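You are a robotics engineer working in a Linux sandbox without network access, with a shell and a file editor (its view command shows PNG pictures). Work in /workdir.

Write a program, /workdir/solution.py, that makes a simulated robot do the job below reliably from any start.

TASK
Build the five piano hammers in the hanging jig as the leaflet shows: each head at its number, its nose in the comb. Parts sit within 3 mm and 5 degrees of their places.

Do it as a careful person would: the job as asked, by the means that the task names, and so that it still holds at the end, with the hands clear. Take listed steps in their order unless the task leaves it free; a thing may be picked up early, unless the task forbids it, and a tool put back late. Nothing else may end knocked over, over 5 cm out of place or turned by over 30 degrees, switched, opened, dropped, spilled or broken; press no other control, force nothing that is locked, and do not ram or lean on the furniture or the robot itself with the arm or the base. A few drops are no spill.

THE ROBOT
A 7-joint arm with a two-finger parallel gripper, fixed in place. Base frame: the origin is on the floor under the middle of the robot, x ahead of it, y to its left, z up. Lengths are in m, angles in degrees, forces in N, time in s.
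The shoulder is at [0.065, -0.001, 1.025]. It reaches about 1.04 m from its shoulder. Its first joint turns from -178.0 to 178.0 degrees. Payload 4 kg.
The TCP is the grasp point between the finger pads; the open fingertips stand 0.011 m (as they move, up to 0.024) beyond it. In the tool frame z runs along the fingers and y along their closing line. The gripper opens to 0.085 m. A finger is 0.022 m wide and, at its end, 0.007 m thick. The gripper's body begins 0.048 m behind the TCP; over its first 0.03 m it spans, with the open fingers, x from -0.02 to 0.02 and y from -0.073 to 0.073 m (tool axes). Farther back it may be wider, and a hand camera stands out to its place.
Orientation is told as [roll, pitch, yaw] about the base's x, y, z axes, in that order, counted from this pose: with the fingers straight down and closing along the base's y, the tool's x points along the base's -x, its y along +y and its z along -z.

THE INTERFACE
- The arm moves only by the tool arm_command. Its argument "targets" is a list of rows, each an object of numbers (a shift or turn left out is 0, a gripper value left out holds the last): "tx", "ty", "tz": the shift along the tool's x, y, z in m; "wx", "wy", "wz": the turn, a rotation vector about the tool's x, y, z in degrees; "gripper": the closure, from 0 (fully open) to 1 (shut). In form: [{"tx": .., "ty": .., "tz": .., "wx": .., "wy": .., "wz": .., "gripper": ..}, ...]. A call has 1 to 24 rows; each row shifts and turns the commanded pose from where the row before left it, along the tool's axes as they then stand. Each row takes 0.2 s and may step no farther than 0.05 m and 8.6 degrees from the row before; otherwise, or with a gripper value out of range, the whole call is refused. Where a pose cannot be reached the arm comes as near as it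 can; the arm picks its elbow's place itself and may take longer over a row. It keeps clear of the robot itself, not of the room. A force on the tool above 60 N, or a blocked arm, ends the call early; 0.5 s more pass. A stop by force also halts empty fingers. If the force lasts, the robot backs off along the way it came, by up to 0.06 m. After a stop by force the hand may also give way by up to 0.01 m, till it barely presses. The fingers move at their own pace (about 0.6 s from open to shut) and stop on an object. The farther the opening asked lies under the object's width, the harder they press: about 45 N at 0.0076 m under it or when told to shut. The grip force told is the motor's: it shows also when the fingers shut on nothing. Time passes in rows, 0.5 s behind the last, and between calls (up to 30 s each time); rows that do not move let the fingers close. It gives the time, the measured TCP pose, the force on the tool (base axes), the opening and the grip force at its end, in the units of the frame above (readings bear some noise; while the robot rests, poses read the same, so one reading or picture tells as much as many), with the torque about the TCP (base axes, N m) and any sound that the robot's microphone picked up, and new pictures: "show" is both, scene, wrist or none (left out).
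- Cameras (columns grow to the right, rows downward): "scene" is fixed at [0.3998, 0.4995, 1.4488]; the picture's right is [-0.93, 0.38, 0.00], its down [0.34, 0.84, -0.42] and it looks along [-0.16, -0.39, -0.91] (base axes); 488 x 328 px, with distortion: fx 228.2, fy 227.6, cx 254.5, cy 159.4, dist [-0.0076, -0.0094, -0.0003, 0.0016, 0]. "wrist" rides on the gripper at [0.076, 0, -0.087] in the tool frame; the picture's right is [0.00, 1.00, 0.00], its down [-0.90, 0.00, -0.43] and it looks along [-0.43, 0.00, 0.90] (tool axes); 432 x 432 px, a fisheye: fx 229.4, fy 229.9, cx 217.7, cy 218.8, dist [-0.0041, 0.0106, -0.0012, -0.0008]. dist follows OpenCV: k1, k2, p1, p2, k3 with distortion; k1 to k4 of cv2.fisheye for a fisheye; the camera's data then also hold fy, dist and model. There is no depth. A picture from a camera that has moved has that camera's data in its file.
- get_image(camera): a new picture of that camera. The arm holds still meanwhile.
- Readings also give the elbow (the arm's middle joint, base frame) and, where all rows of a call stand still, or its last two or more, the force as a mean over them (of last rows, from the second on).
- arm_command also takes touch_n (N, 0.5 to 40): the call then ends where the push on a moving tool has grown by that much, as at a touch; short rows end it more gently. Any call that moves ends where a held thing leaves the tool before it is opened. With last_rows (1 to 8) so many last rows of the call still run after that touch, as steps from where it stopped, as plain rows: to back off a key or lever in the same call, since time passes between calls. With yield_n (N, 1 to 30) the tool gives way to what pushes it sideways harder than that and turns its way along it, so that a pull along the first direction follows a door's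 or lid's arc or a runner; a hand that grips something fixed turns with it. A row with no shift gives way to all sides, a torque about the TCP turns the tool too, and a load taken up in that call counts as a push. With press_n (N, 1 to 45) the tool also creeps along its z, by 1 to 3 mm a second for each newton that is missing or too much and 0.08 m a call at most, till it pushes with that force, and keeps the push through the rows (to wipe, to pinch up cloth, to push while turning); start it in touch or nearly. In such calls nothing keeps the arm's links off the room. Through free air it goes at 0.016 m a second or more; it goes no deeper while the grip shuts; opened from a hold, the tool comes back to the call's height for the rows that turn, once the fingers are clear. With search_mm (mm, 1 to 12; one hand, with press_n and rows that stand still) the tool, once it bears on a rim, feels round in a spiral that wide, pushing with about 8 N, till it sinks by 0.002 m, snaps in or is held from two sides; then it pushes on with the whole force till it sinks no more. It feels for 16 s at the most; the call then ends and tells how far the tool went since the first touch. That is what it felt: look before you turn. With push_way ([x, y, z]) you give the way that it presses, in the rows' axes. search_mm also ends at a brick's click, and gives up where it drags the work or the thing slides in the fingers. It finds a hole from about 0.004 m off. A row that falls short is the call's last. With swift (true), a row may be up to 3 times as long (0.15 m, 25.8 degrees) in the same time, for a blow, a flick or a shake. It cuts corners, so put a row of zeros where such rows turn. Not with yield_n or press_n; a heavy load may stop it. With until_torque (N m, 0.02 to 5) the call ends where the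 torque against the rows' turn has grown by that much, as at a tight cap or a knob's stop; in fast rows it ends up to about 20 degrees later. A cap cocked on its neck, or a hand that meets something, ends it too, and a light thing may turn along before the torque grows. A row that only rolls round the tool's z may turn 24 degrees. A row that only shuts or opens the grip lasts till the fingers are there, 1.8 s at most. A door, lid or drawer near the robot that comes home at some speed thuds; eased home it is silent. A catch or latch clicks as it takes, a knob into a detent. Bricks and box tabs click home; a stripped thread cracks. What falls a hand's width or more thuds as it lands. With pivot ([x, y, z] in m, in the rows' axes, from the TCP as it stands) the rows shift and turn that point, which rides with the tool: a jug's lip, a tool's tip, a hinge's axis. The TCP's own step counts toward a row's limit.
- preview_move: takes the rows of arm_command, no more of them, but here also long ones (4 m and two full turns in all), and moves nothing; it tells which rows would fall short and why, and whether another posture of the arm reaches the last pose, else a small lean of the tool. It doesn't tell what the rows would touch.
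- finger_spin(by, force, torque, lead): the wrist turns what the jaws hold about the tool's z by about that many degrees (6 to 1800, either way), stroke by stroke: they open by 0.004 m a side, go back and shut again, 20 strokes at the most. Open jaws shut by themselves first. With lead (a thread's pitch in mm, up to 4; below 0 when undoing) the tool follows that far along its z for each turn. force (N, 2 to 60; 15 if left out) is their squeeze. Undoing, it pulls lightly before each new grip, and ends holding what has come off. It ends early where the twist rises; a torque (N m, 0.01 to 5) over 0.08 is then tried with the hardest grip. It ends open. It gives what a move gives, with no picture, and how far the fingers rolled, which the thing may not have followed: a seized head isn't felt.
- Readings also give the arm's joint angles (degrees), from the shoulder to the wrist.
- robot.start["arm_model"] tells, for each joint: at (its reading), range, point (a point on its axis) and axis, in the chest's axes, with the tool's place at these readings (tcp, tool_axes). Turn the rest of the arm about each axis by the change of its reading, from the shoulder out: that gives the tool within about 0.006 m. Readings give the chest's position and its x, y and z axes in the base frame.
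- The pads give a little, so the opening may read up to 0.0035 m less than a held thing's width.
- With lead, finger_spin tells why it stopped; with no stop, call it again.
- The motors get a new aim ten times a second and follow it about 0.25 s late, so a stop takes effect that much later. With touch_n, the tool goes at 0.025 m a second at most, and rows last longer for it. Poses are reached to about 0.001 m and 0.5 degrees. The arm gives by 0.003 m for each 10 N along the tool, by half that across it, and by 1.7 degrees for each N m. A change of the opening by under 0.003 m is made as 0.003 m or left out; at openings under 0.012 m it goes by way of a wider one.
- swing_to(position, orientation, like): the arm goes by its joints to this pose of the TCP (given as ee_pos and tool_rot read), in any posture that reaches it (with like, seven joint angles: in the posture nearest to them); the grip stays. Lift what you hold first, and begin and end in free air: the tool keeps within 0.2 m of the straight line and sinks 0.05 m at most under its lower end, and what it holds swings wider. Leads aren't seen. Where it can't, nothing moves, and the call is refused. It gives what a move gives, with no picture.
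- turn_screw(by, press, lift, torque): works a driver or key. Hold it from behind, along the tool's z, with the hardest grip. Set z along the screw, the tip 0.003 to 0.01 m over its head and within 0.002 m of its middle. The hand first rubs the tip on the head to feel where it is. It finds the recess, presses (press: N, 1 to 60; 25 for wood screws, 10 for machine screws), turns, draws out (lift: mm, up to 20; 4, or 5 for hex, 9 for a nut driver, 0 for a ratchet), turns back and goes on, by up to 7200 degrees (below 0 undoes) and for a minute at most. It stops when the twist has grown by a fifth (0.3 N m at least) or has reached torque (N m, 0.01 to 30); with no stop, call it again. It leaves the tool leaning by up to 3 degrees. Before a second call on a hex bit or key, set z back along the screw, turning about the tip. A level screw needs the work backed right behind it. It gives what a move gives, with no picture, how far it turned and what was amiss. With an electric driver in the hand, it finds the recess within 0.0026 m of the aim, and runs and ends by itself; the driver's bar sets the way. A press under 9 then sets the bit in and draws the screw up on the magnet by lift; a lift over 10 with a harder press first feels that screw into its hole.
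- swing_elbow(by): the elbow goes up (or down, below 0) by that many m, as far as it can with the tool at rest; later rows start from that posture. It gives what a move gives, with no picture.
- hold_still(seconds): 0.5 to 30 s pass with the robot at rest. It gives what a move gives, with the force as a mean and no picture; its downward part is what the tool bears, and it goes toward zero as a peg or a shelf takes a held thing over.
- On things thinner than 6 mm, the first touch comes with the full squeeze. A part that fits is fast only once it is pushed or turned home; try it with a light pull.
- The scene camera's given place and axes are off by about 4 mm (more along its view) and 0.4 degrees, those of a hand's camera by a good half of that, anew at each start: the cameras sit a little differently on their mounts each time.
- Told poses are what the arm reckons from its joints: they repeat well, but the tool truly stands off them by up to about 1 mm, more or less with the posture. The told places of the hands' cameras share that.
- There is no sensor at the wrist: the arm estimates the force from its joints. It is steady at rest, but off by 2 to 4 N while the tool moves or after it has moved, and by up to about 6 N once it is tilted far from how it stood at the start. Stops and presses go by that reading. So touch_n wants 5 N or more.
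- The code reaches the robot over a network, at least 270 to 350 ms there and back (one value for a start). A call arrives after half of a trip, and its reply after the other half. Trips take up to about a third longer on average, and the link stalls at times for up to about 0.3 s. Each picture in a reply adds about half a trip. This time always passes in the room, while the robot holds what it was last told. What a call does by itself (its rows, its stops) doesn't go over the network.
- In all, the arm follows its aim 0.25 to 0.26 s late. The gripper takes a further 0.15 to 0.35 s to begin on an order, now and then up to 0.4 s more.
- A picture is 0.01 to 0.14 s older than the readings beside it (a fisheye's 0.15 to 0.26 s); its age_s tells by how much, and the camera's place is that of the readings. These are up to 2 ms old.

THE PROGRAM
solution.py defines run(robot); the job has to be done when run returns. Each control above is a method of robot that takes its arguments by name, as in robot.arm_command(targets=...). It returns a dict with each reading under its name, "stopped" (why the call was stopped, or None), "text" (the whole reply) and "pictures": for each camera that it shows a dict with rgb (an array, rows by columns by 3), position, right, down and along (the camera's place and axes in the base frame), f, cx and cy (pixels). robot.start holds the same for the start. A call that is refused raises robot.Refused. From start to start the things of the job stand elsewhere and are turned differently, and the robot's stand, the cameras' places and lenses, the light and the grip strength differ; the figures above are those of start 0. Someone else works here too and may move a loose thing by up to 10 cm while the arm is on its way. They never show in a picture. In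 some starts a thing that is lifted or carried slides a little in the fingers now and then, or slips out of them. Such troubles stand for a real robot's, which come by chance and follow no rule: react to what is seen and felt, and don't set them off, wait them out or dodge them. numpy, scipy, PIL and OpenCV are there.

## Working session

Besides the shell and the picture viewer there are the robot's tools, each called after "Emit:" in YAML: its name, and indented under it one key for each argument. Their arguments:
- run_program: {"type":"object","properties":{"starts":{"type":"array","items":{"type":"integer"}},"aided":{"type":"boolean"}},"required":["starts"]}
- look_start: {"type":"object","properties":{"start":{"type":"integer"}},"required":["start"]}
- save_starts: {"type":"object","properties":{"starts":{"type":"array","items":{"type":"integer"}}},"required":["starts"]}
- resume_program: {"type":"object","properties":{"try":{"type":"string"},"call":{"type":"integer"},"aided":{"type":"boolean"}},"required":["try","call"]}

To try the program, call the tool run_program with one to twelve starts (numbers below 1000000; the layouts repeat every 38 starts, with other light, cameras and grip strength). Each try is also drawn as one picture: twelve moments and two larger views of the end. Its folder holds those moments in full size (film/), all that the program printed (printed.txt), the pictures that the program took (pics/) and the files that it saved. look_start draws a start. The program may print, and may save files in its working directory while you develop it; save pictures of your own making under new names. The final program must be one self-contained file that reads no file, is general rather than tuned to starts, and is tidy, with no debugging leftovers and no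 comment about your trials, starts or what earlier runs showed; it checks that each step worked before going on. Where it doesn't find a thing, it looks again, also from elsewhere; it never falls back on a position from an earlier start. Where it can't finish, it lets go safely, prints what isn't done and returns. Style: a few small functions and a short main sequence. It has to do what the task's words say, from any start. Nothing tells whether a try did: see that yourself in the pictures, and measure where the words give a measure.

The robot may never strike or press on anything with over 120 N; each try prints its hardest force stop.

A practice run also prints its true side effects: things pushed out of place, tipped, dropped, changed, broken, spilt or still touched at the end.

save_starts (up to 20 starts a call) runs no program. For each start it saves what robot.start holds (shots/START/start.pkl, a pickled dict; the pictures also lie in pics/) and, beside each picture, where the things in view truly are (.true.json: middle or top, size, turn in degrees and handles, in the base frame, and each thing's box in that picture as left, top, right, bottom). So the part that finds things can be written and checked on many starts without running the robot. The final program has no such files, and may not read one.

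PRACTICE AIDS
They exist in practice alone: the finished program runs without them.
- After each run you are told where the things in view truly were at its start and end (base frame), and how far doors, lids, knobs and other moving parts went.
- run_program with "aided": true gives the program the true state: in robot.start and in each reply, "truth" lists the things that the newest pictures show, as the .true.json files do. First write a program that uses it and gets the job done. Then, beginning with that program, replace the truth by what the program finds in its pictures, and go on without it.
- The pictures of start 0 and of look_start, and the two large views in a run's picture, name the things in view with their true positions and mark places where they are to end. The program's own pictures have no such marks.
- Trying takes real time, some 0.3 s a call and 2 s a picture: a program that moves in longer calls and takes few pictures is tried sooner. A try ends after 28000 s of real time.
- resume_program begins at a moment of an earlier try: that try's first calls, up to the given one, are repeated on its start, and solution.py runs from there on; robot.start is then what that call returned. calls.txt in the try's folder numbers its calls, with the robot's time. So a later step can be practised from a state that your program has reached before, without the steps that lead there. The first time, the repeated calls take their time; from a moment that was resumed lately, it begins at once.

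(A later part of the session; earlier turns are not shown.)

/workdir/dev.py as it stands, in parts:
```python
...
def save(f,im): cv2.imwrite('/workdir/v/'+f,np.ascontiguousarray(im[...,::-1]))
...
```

Emit:
run_program:
  starts: [38024,38021]

```text
start 38024: the program ran to its end; ended at 2328 s after 1008 calls; force stops 0; side effects: none; picture: runs/027_start38024/film.png
truly, at the start (base frame, m): hammer butt middle [0.452, -0.366, 0.758], turned 10.0 degrees; hammer shank middle [0.364, -0.338, 0.803], turned -169.0 degrees; hammer head middle [0.038, -0.401, 0.757], turned 75.0 degrees; hammer butt middle [0.145, -0.304, 0.758], turned -121.0 degrees; hammer shank middle [0.372, -0.377, 0.803], turned -169.0 degrees; hammer head middle [-0.13, -0.287, 0.754], turned 10.0 degrees; hammer butt middle [0.219, -0.308, 0.758], turned -27.0 degrees; hammer shank middle [0.379, -0.416, 0.803], turned -169.0 degrees; hammer head middle [-0.062, -0.458, 0.778], turned 90.0 degrees; hammer butt middle [0.494, -0.4, 0.758], turned 177.0 degrees; hammer shank middle [0.386, -0.455, 0.803], turned -169.0 degrees; hammer head middle [-0.062, -0.326, 0.778], turned 90.0 degrees; hammer butt middle [0.203, -0.526, 0.758], turned -175.0 degrees; hammer shank middle [0.394, -0.495, 0.803], turned -169.0 degrees; hammer head middle [-0.062, -0.37, 0.778], turned 90.0 degrees; shank block middle [0.379, -0.416, 0.754], turned -169.0 degrees
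truly, at the end (base frame, m): hammer butt middle [0.17, -0.367, 0.774], turned 180.0 degrees; hammer head middle [0.255, -0.404, 0.888], turned -180.0 degrees; hammer butt middle [0.254, -0.367, 0.774], turned 180.0 degrees; hammer shank middle [0.254, -0.381, 0.835], turned -60.0 degrees; hammer head middle [0.212, -0.404, 0.888], turned -180.0 degrees; hammer butt middle [0.212, -0.367, 0.774], turned 180.0 degrees; hammer head middle [0.17, -0.404, 0.888], turned -179.0 degrees; hammer butt middle [0.086, -0.367, 0.774], turned -180.0 degrees; hammer shank middle [0.128, -0.381, 0.835], turned -150.0 degrees; hammer head middle [0.128, -0.404, 0.888], turned 179.0 degrees; hammer butt middle [0.128, -0.367, 0.774], turned -180.0 degrees; hammer shank middle [0.086, -0.381, 0.836], turned -150.0 degrees; hammer head middle [0.086, -0.404, 0.888], turned -179.0 degrees; peg board middle [-0.059, -0.37, 0.761], turned -180.0 degrees; soft pedal middle [-0.225, -0.341, 0.748], turned 180.0 degrees; shank block middle [0.379, -0.416, 0.754], turned -169.0 degrees
Looking again, because the butt slipped out of the fingers.
Looking again, because the head 88 slipped out of the fingers.
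All five hammers stand in the jig.

start 38021: the program ran to its end; ended at 2694 s after 1158 calls; force stops 0; side effects: none; picture: runs/027_start38021/film.png
truly, at the start (base frame, m): hammer butt middle [0.294, 0.376, 0.758], turned -118.0 degrees; hammer shank middle [0.424, 0.302, 0.803], turned -71.0 degrees; hammer head middle [0.547, -0.137, 0.759], turned 99.0 degrees; hammer butt middle [0.398, 0.029, 0.758], turned -124.0 degrees; hammer shank middle [0.462, 0.314, 0.803], turned -71.0 degrees; hammer head middle [0.372, -0.114, 0.745], turned 114.0 degrees; hammer butt middle [0.405, 0.241, 0.758], turned -104.0 degrees; hammer shank middle [0.5, 0.327, 0.803], turned -71.0 degrees; hammer head middle [0.59, -0.087, 0.778], turned 179.0 degrees; hammer butt middle [0.317, 0.189, 0.758], turned -7.0 degrees; hammer shank middle [0.538, 0.34, 0.803], turned -71.0 degrees; hammer head middle [0.458, -0.085, 0.778], turned 179.0 degrees; hammer butt middle [0.651, 0.262, 0.758], turned -147.0 degrees; hammer shank middle [0.576, 0.353, 0.803], turned -71.0 degrees; hammer head middle [0.502, -0.085, 0.778], turned 179.0 degrees; peg board middle [0.502, -0.084, 0.761], turned -91.0 degrees
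truly, at the end (base frame, m): hammer butt middle [0.467, 0.036, 0.774], turned -90.0 degrees; hammer shank middle [0.481, 0.204, 0.835], turned 30.0 degrees; hammer head middle [0.504, 0.204, 0.888], turned -90.0 degrees; hammer butt middle [0.467, 0.204, 0.774], turned -90.0 degrees; hammer shank middle [0.481, 0.162, 0.835], turned 30.0 degrees; hammer head middle [0.504, 0.163, 0.888], turned -90.0 degrees; hammer butt middle [0.467, 0.162, 0.774], turned -90.0 degrees; hammer shank middle [0.481, 0.12, 0.835], turned 30.0 degrees; hammer head middle [0.504, 0.12, 0.888], turned -90.0 degrees; hammer butt middle [0.467, 0.12, 0.774], turned -90.0 degrees; hammer shank middle [0.481, 0.078, 0.835], turned -49.0 degrees; hammer head middle [0.504, 0.078, 0.888], turned -91.0 degrees; hammer butt middle [0.467, 0.078, 0.774], turned -90.0 degrees; hammer shank middle [0.481, 0.037, 0.836], turned -60.0 degrees; hammer head middle [0.504, 0.037, 0.888], turned -90.0 degrees; peg board middle [0.503, -0.083, 0.761], turned -91.0 degrees
Looking again, because the head 88 slipped out of the fingers.
Looking again, because the head 66 has slid too far in the fingers.
Looking again, because a pose could not be reached.
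Looking again, because the head 22 has slid too far in the fingers.
Looking again, because the head 66 has slid too far in the fingers.
All five hammers stand in the jig.
```

```bash
cd /workdir; export OMP_NUM_THREADS=1 OPENBLAS_NUM_THREADS=1; python mont2.py '027*' -2; ls runs/027_start38021 | head; cat mont2.py
```

```text
runs/027_start38021 324
runs/027_start38024 262
calls.txt
film
film.png
pics
printed.txt
solution.py
import sys,glob
from PIL import Image
runs=sorted(glob.glob('runs/%s'%sys.argv[1]))
W=Image.new('RGB',(432*3,432*2))
for i,r in enumerate(runs[:6]):
    p=sorted(glob.glob(r+'/pics/*wrist.png'),key=lambda f:int(f.split('/')[-1].split('_')[0]))
    W.paste(Image.open(p[int(sys.argv[2])]).convert('RGB'),(432*(i%3),432*(i//3)));print(r,len(p))
W.save('v/a.png')
```

View /workdir/v/a.png

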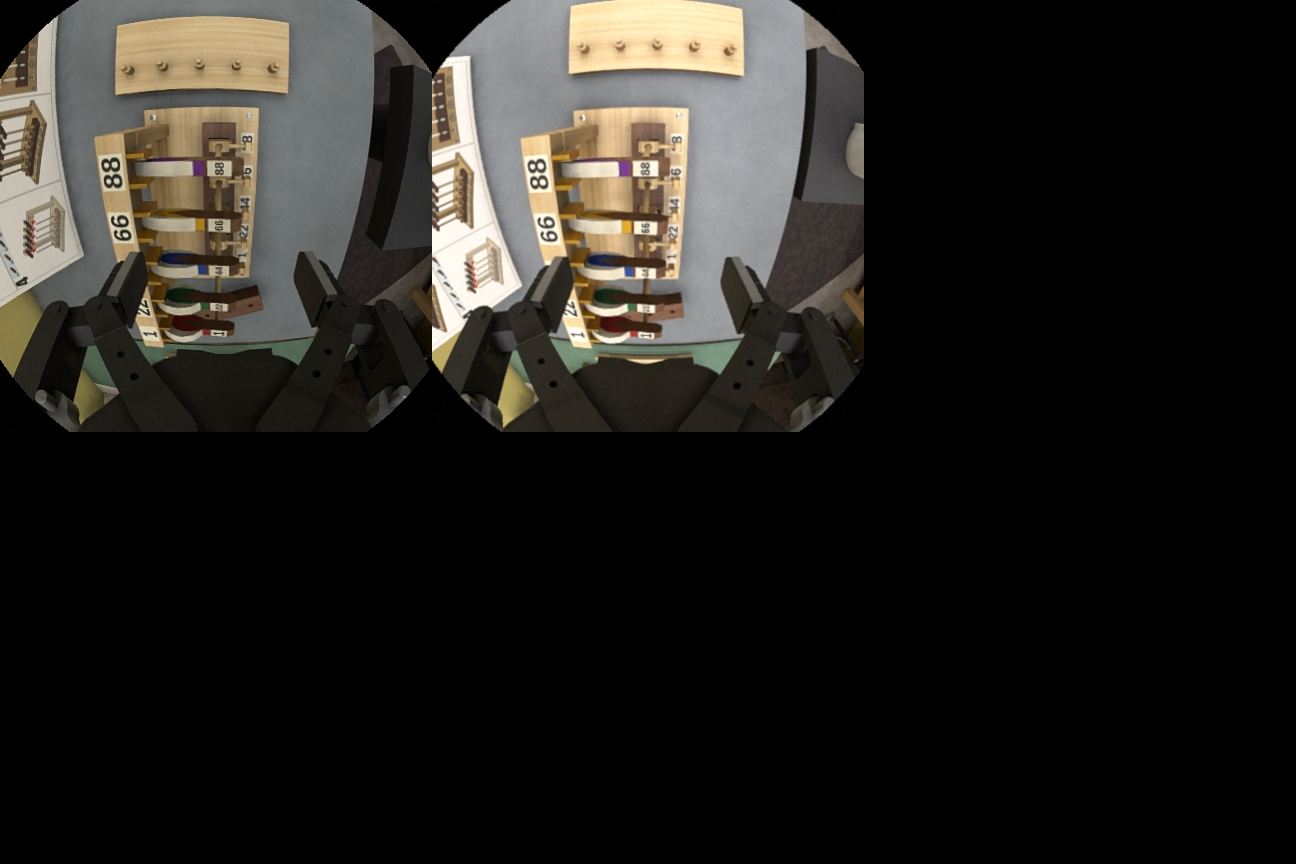

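```bash
cd /workdir; export OMP_NUM_THREADS=1 OPENBLAS_NUM_THREADS=1; md5sum solution.py final_026.py runs/027_start38021/solution.py runs/027_start38024/solution.py; python - <<'E'
import glob
from PIL import Image, ImageDraw
W=Image.new('RGB',(216*8,216*4))
for j,r in enumerate(['runs/027_start38021','runs/027_start38024']):
    p=sorted(glob.glob(r+'/pics/*wrist.png'),key=lambda f:int(f.split('/')[-1].split('_')[0]))
    for i,f in enumerate(p[10:26]):
        im=Image.open(f).convert('RGB').resize((216,216)); ImageDraw.Draw(im).text((3,3),f.split('/')[-1][:4],fill='white')
        W.paste(im,(216*(i%8),216*(2*j+i//8)))
W.save('v/b.png')
E
grep -n "#" solution.py | grep -i "start \|trial\|run\b\|earlier\|debug\|DEV" ; grep -n "open(\|pickle\|truth" solution.py; tail -32 solution.py
```

```text
5292581277be524817bdfc84bf221bdd  solution.py
5292581277be524817bdfc84bf221bdd  final_026.py
5292581277be524817bdfc84bf221bdd  runs/027_start38021/solution.py
5292581277be524817bdfc84bf221bdd  runs/027_start38024/solution.py
def open_seats(bench):
    return [seat for seat in SEATS if seat not in bench.seated]


def build(bench):
    """Fill the open seats in the leaflet's order."""
    while seats := open_seats(bench):
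        plan, seat = next_move(bench, seats[0])
        pick(bench, plan)
        if seat:
            fit_in(bench, plan.placing, seat)
        else:
            set_down(bench, plan.placing)


def run(robot):
    bench = Bench(Arm(robot))
    while bench.setbacks[len(bench.seated)] < PATIENCE:
        try:
            empty_hand(bench)
            bench.survey()
            if not open_seats(bench):
                print("All five hammers stand in the jig.")
                return
            build(bench)
        except (Setback, robot.Refused) as setback:
            print(f"Looking again, because {setback}.")
        bench.setbacks[len(bench.seated)] += 1
    with suppress(Setback, robot.Refused):
        empty_hand(bench)
        bench.rise()
    print("Not done:", ", ".join(seat.name for seat in open_seats(bench)) or "the last check")
```

View /workdir/v/b.png

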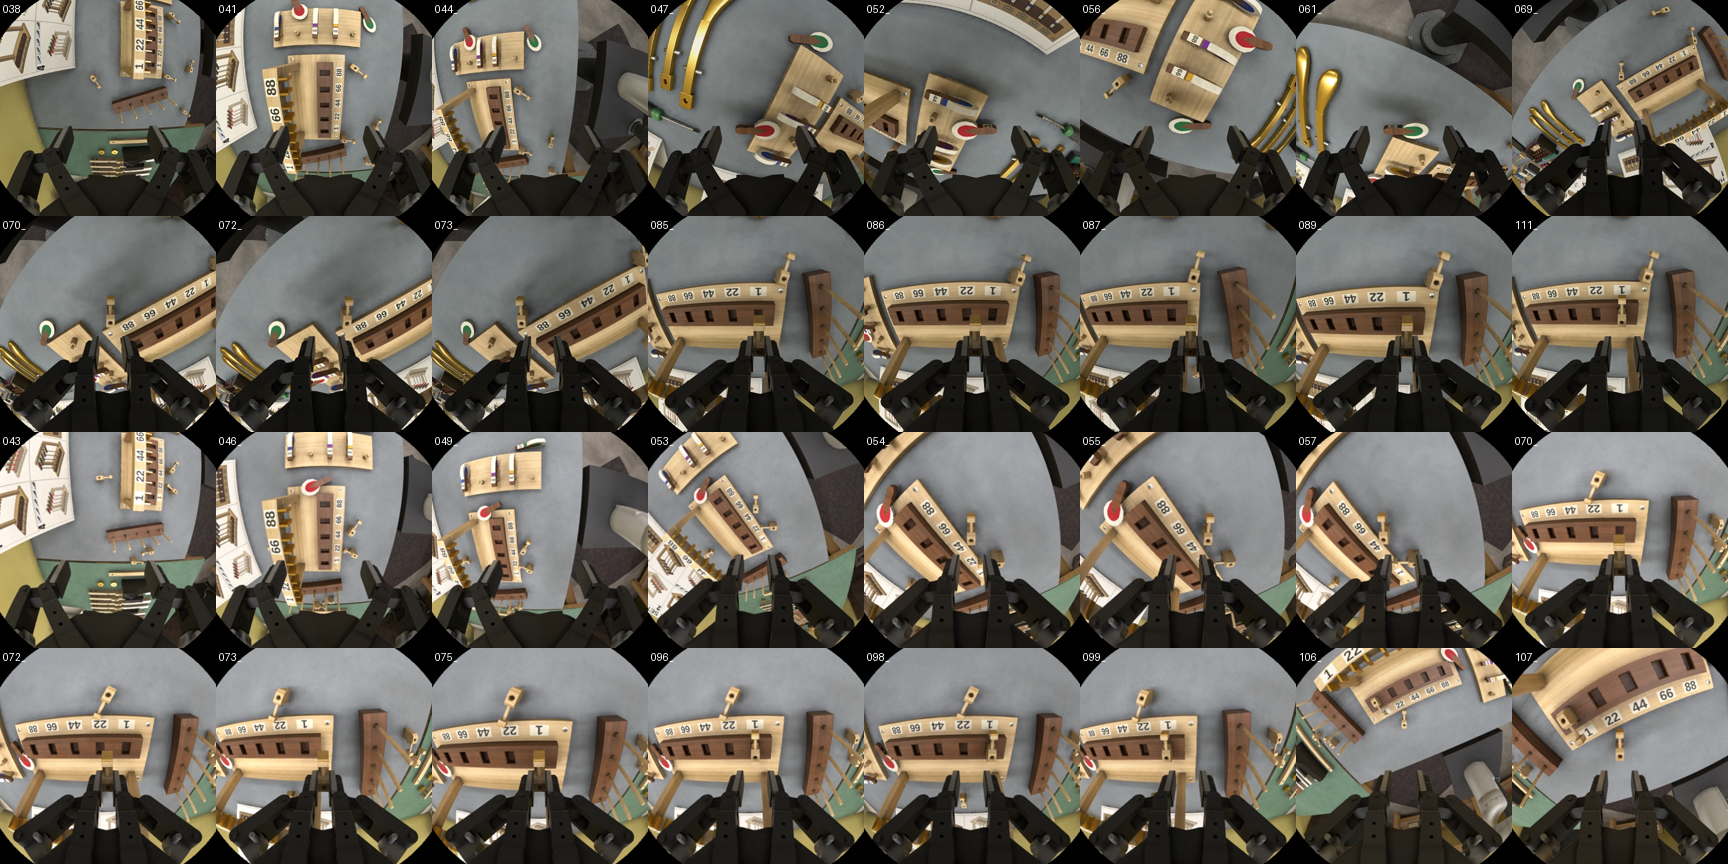

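View /workdir/runs/027_start38021/film.png

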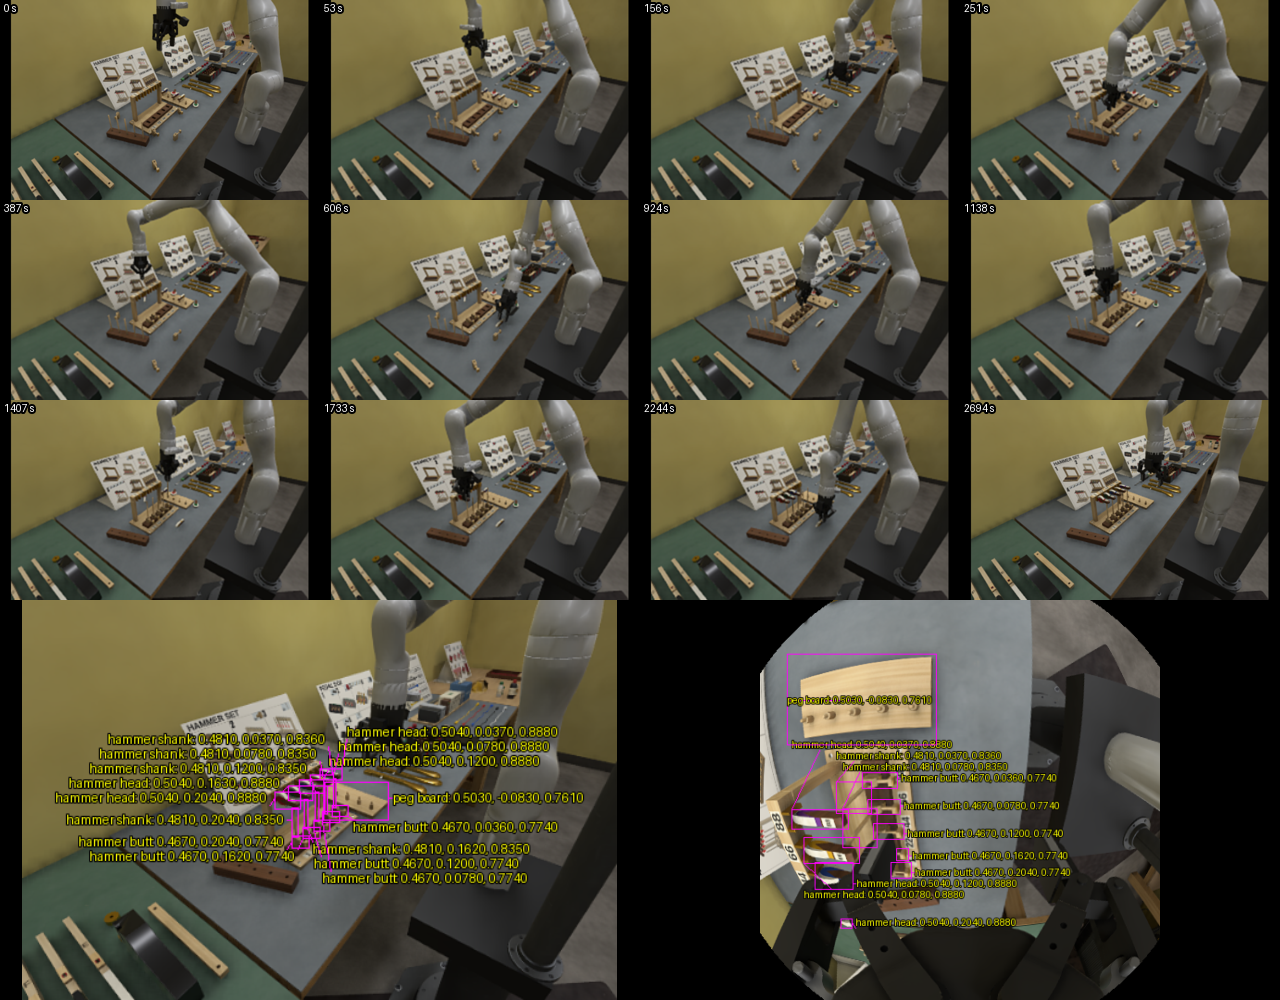

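View /workdir/runs/027_start38024/film.png

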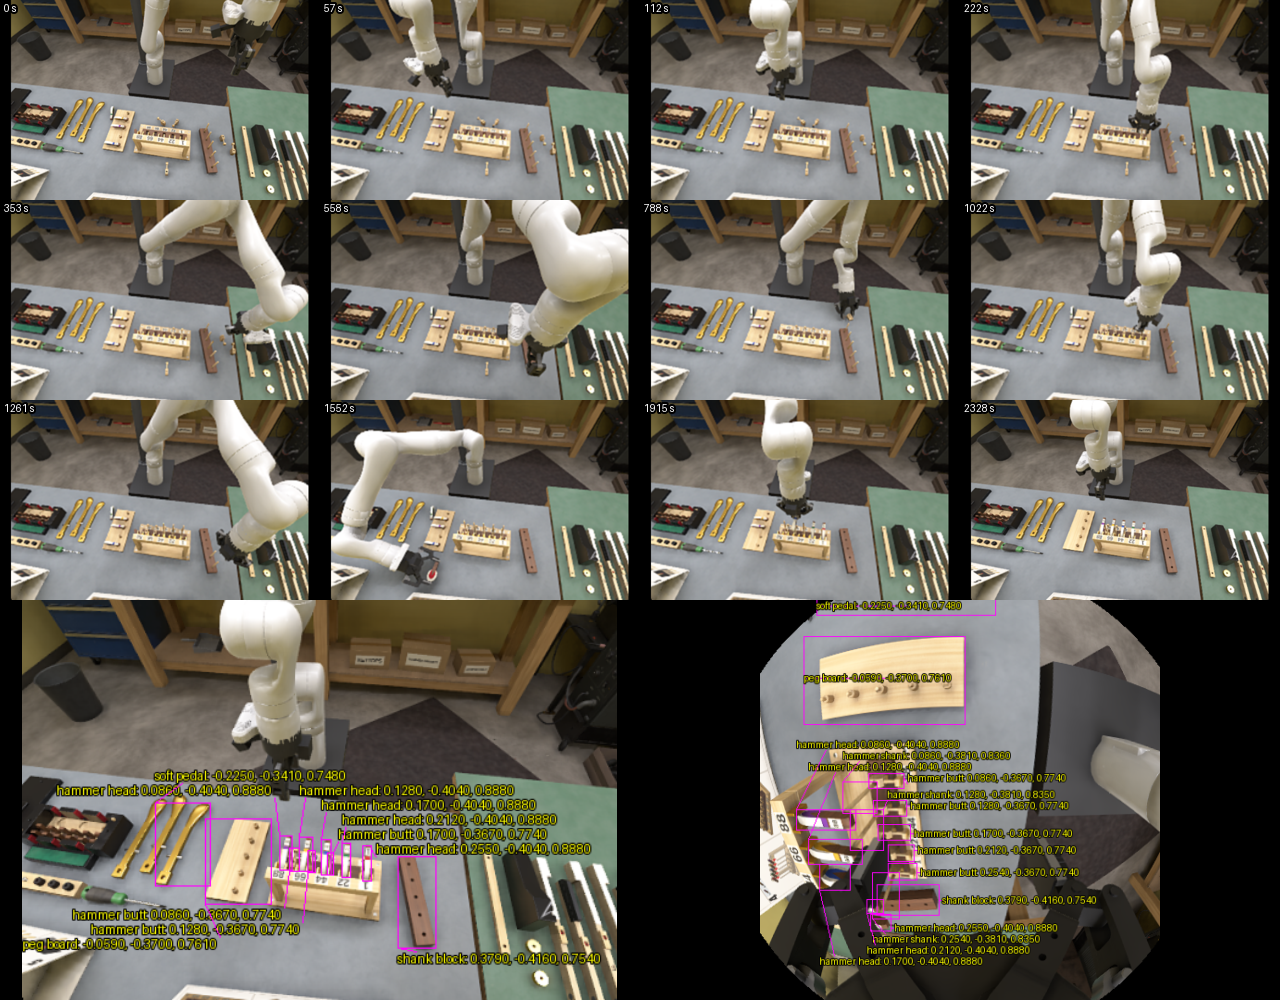

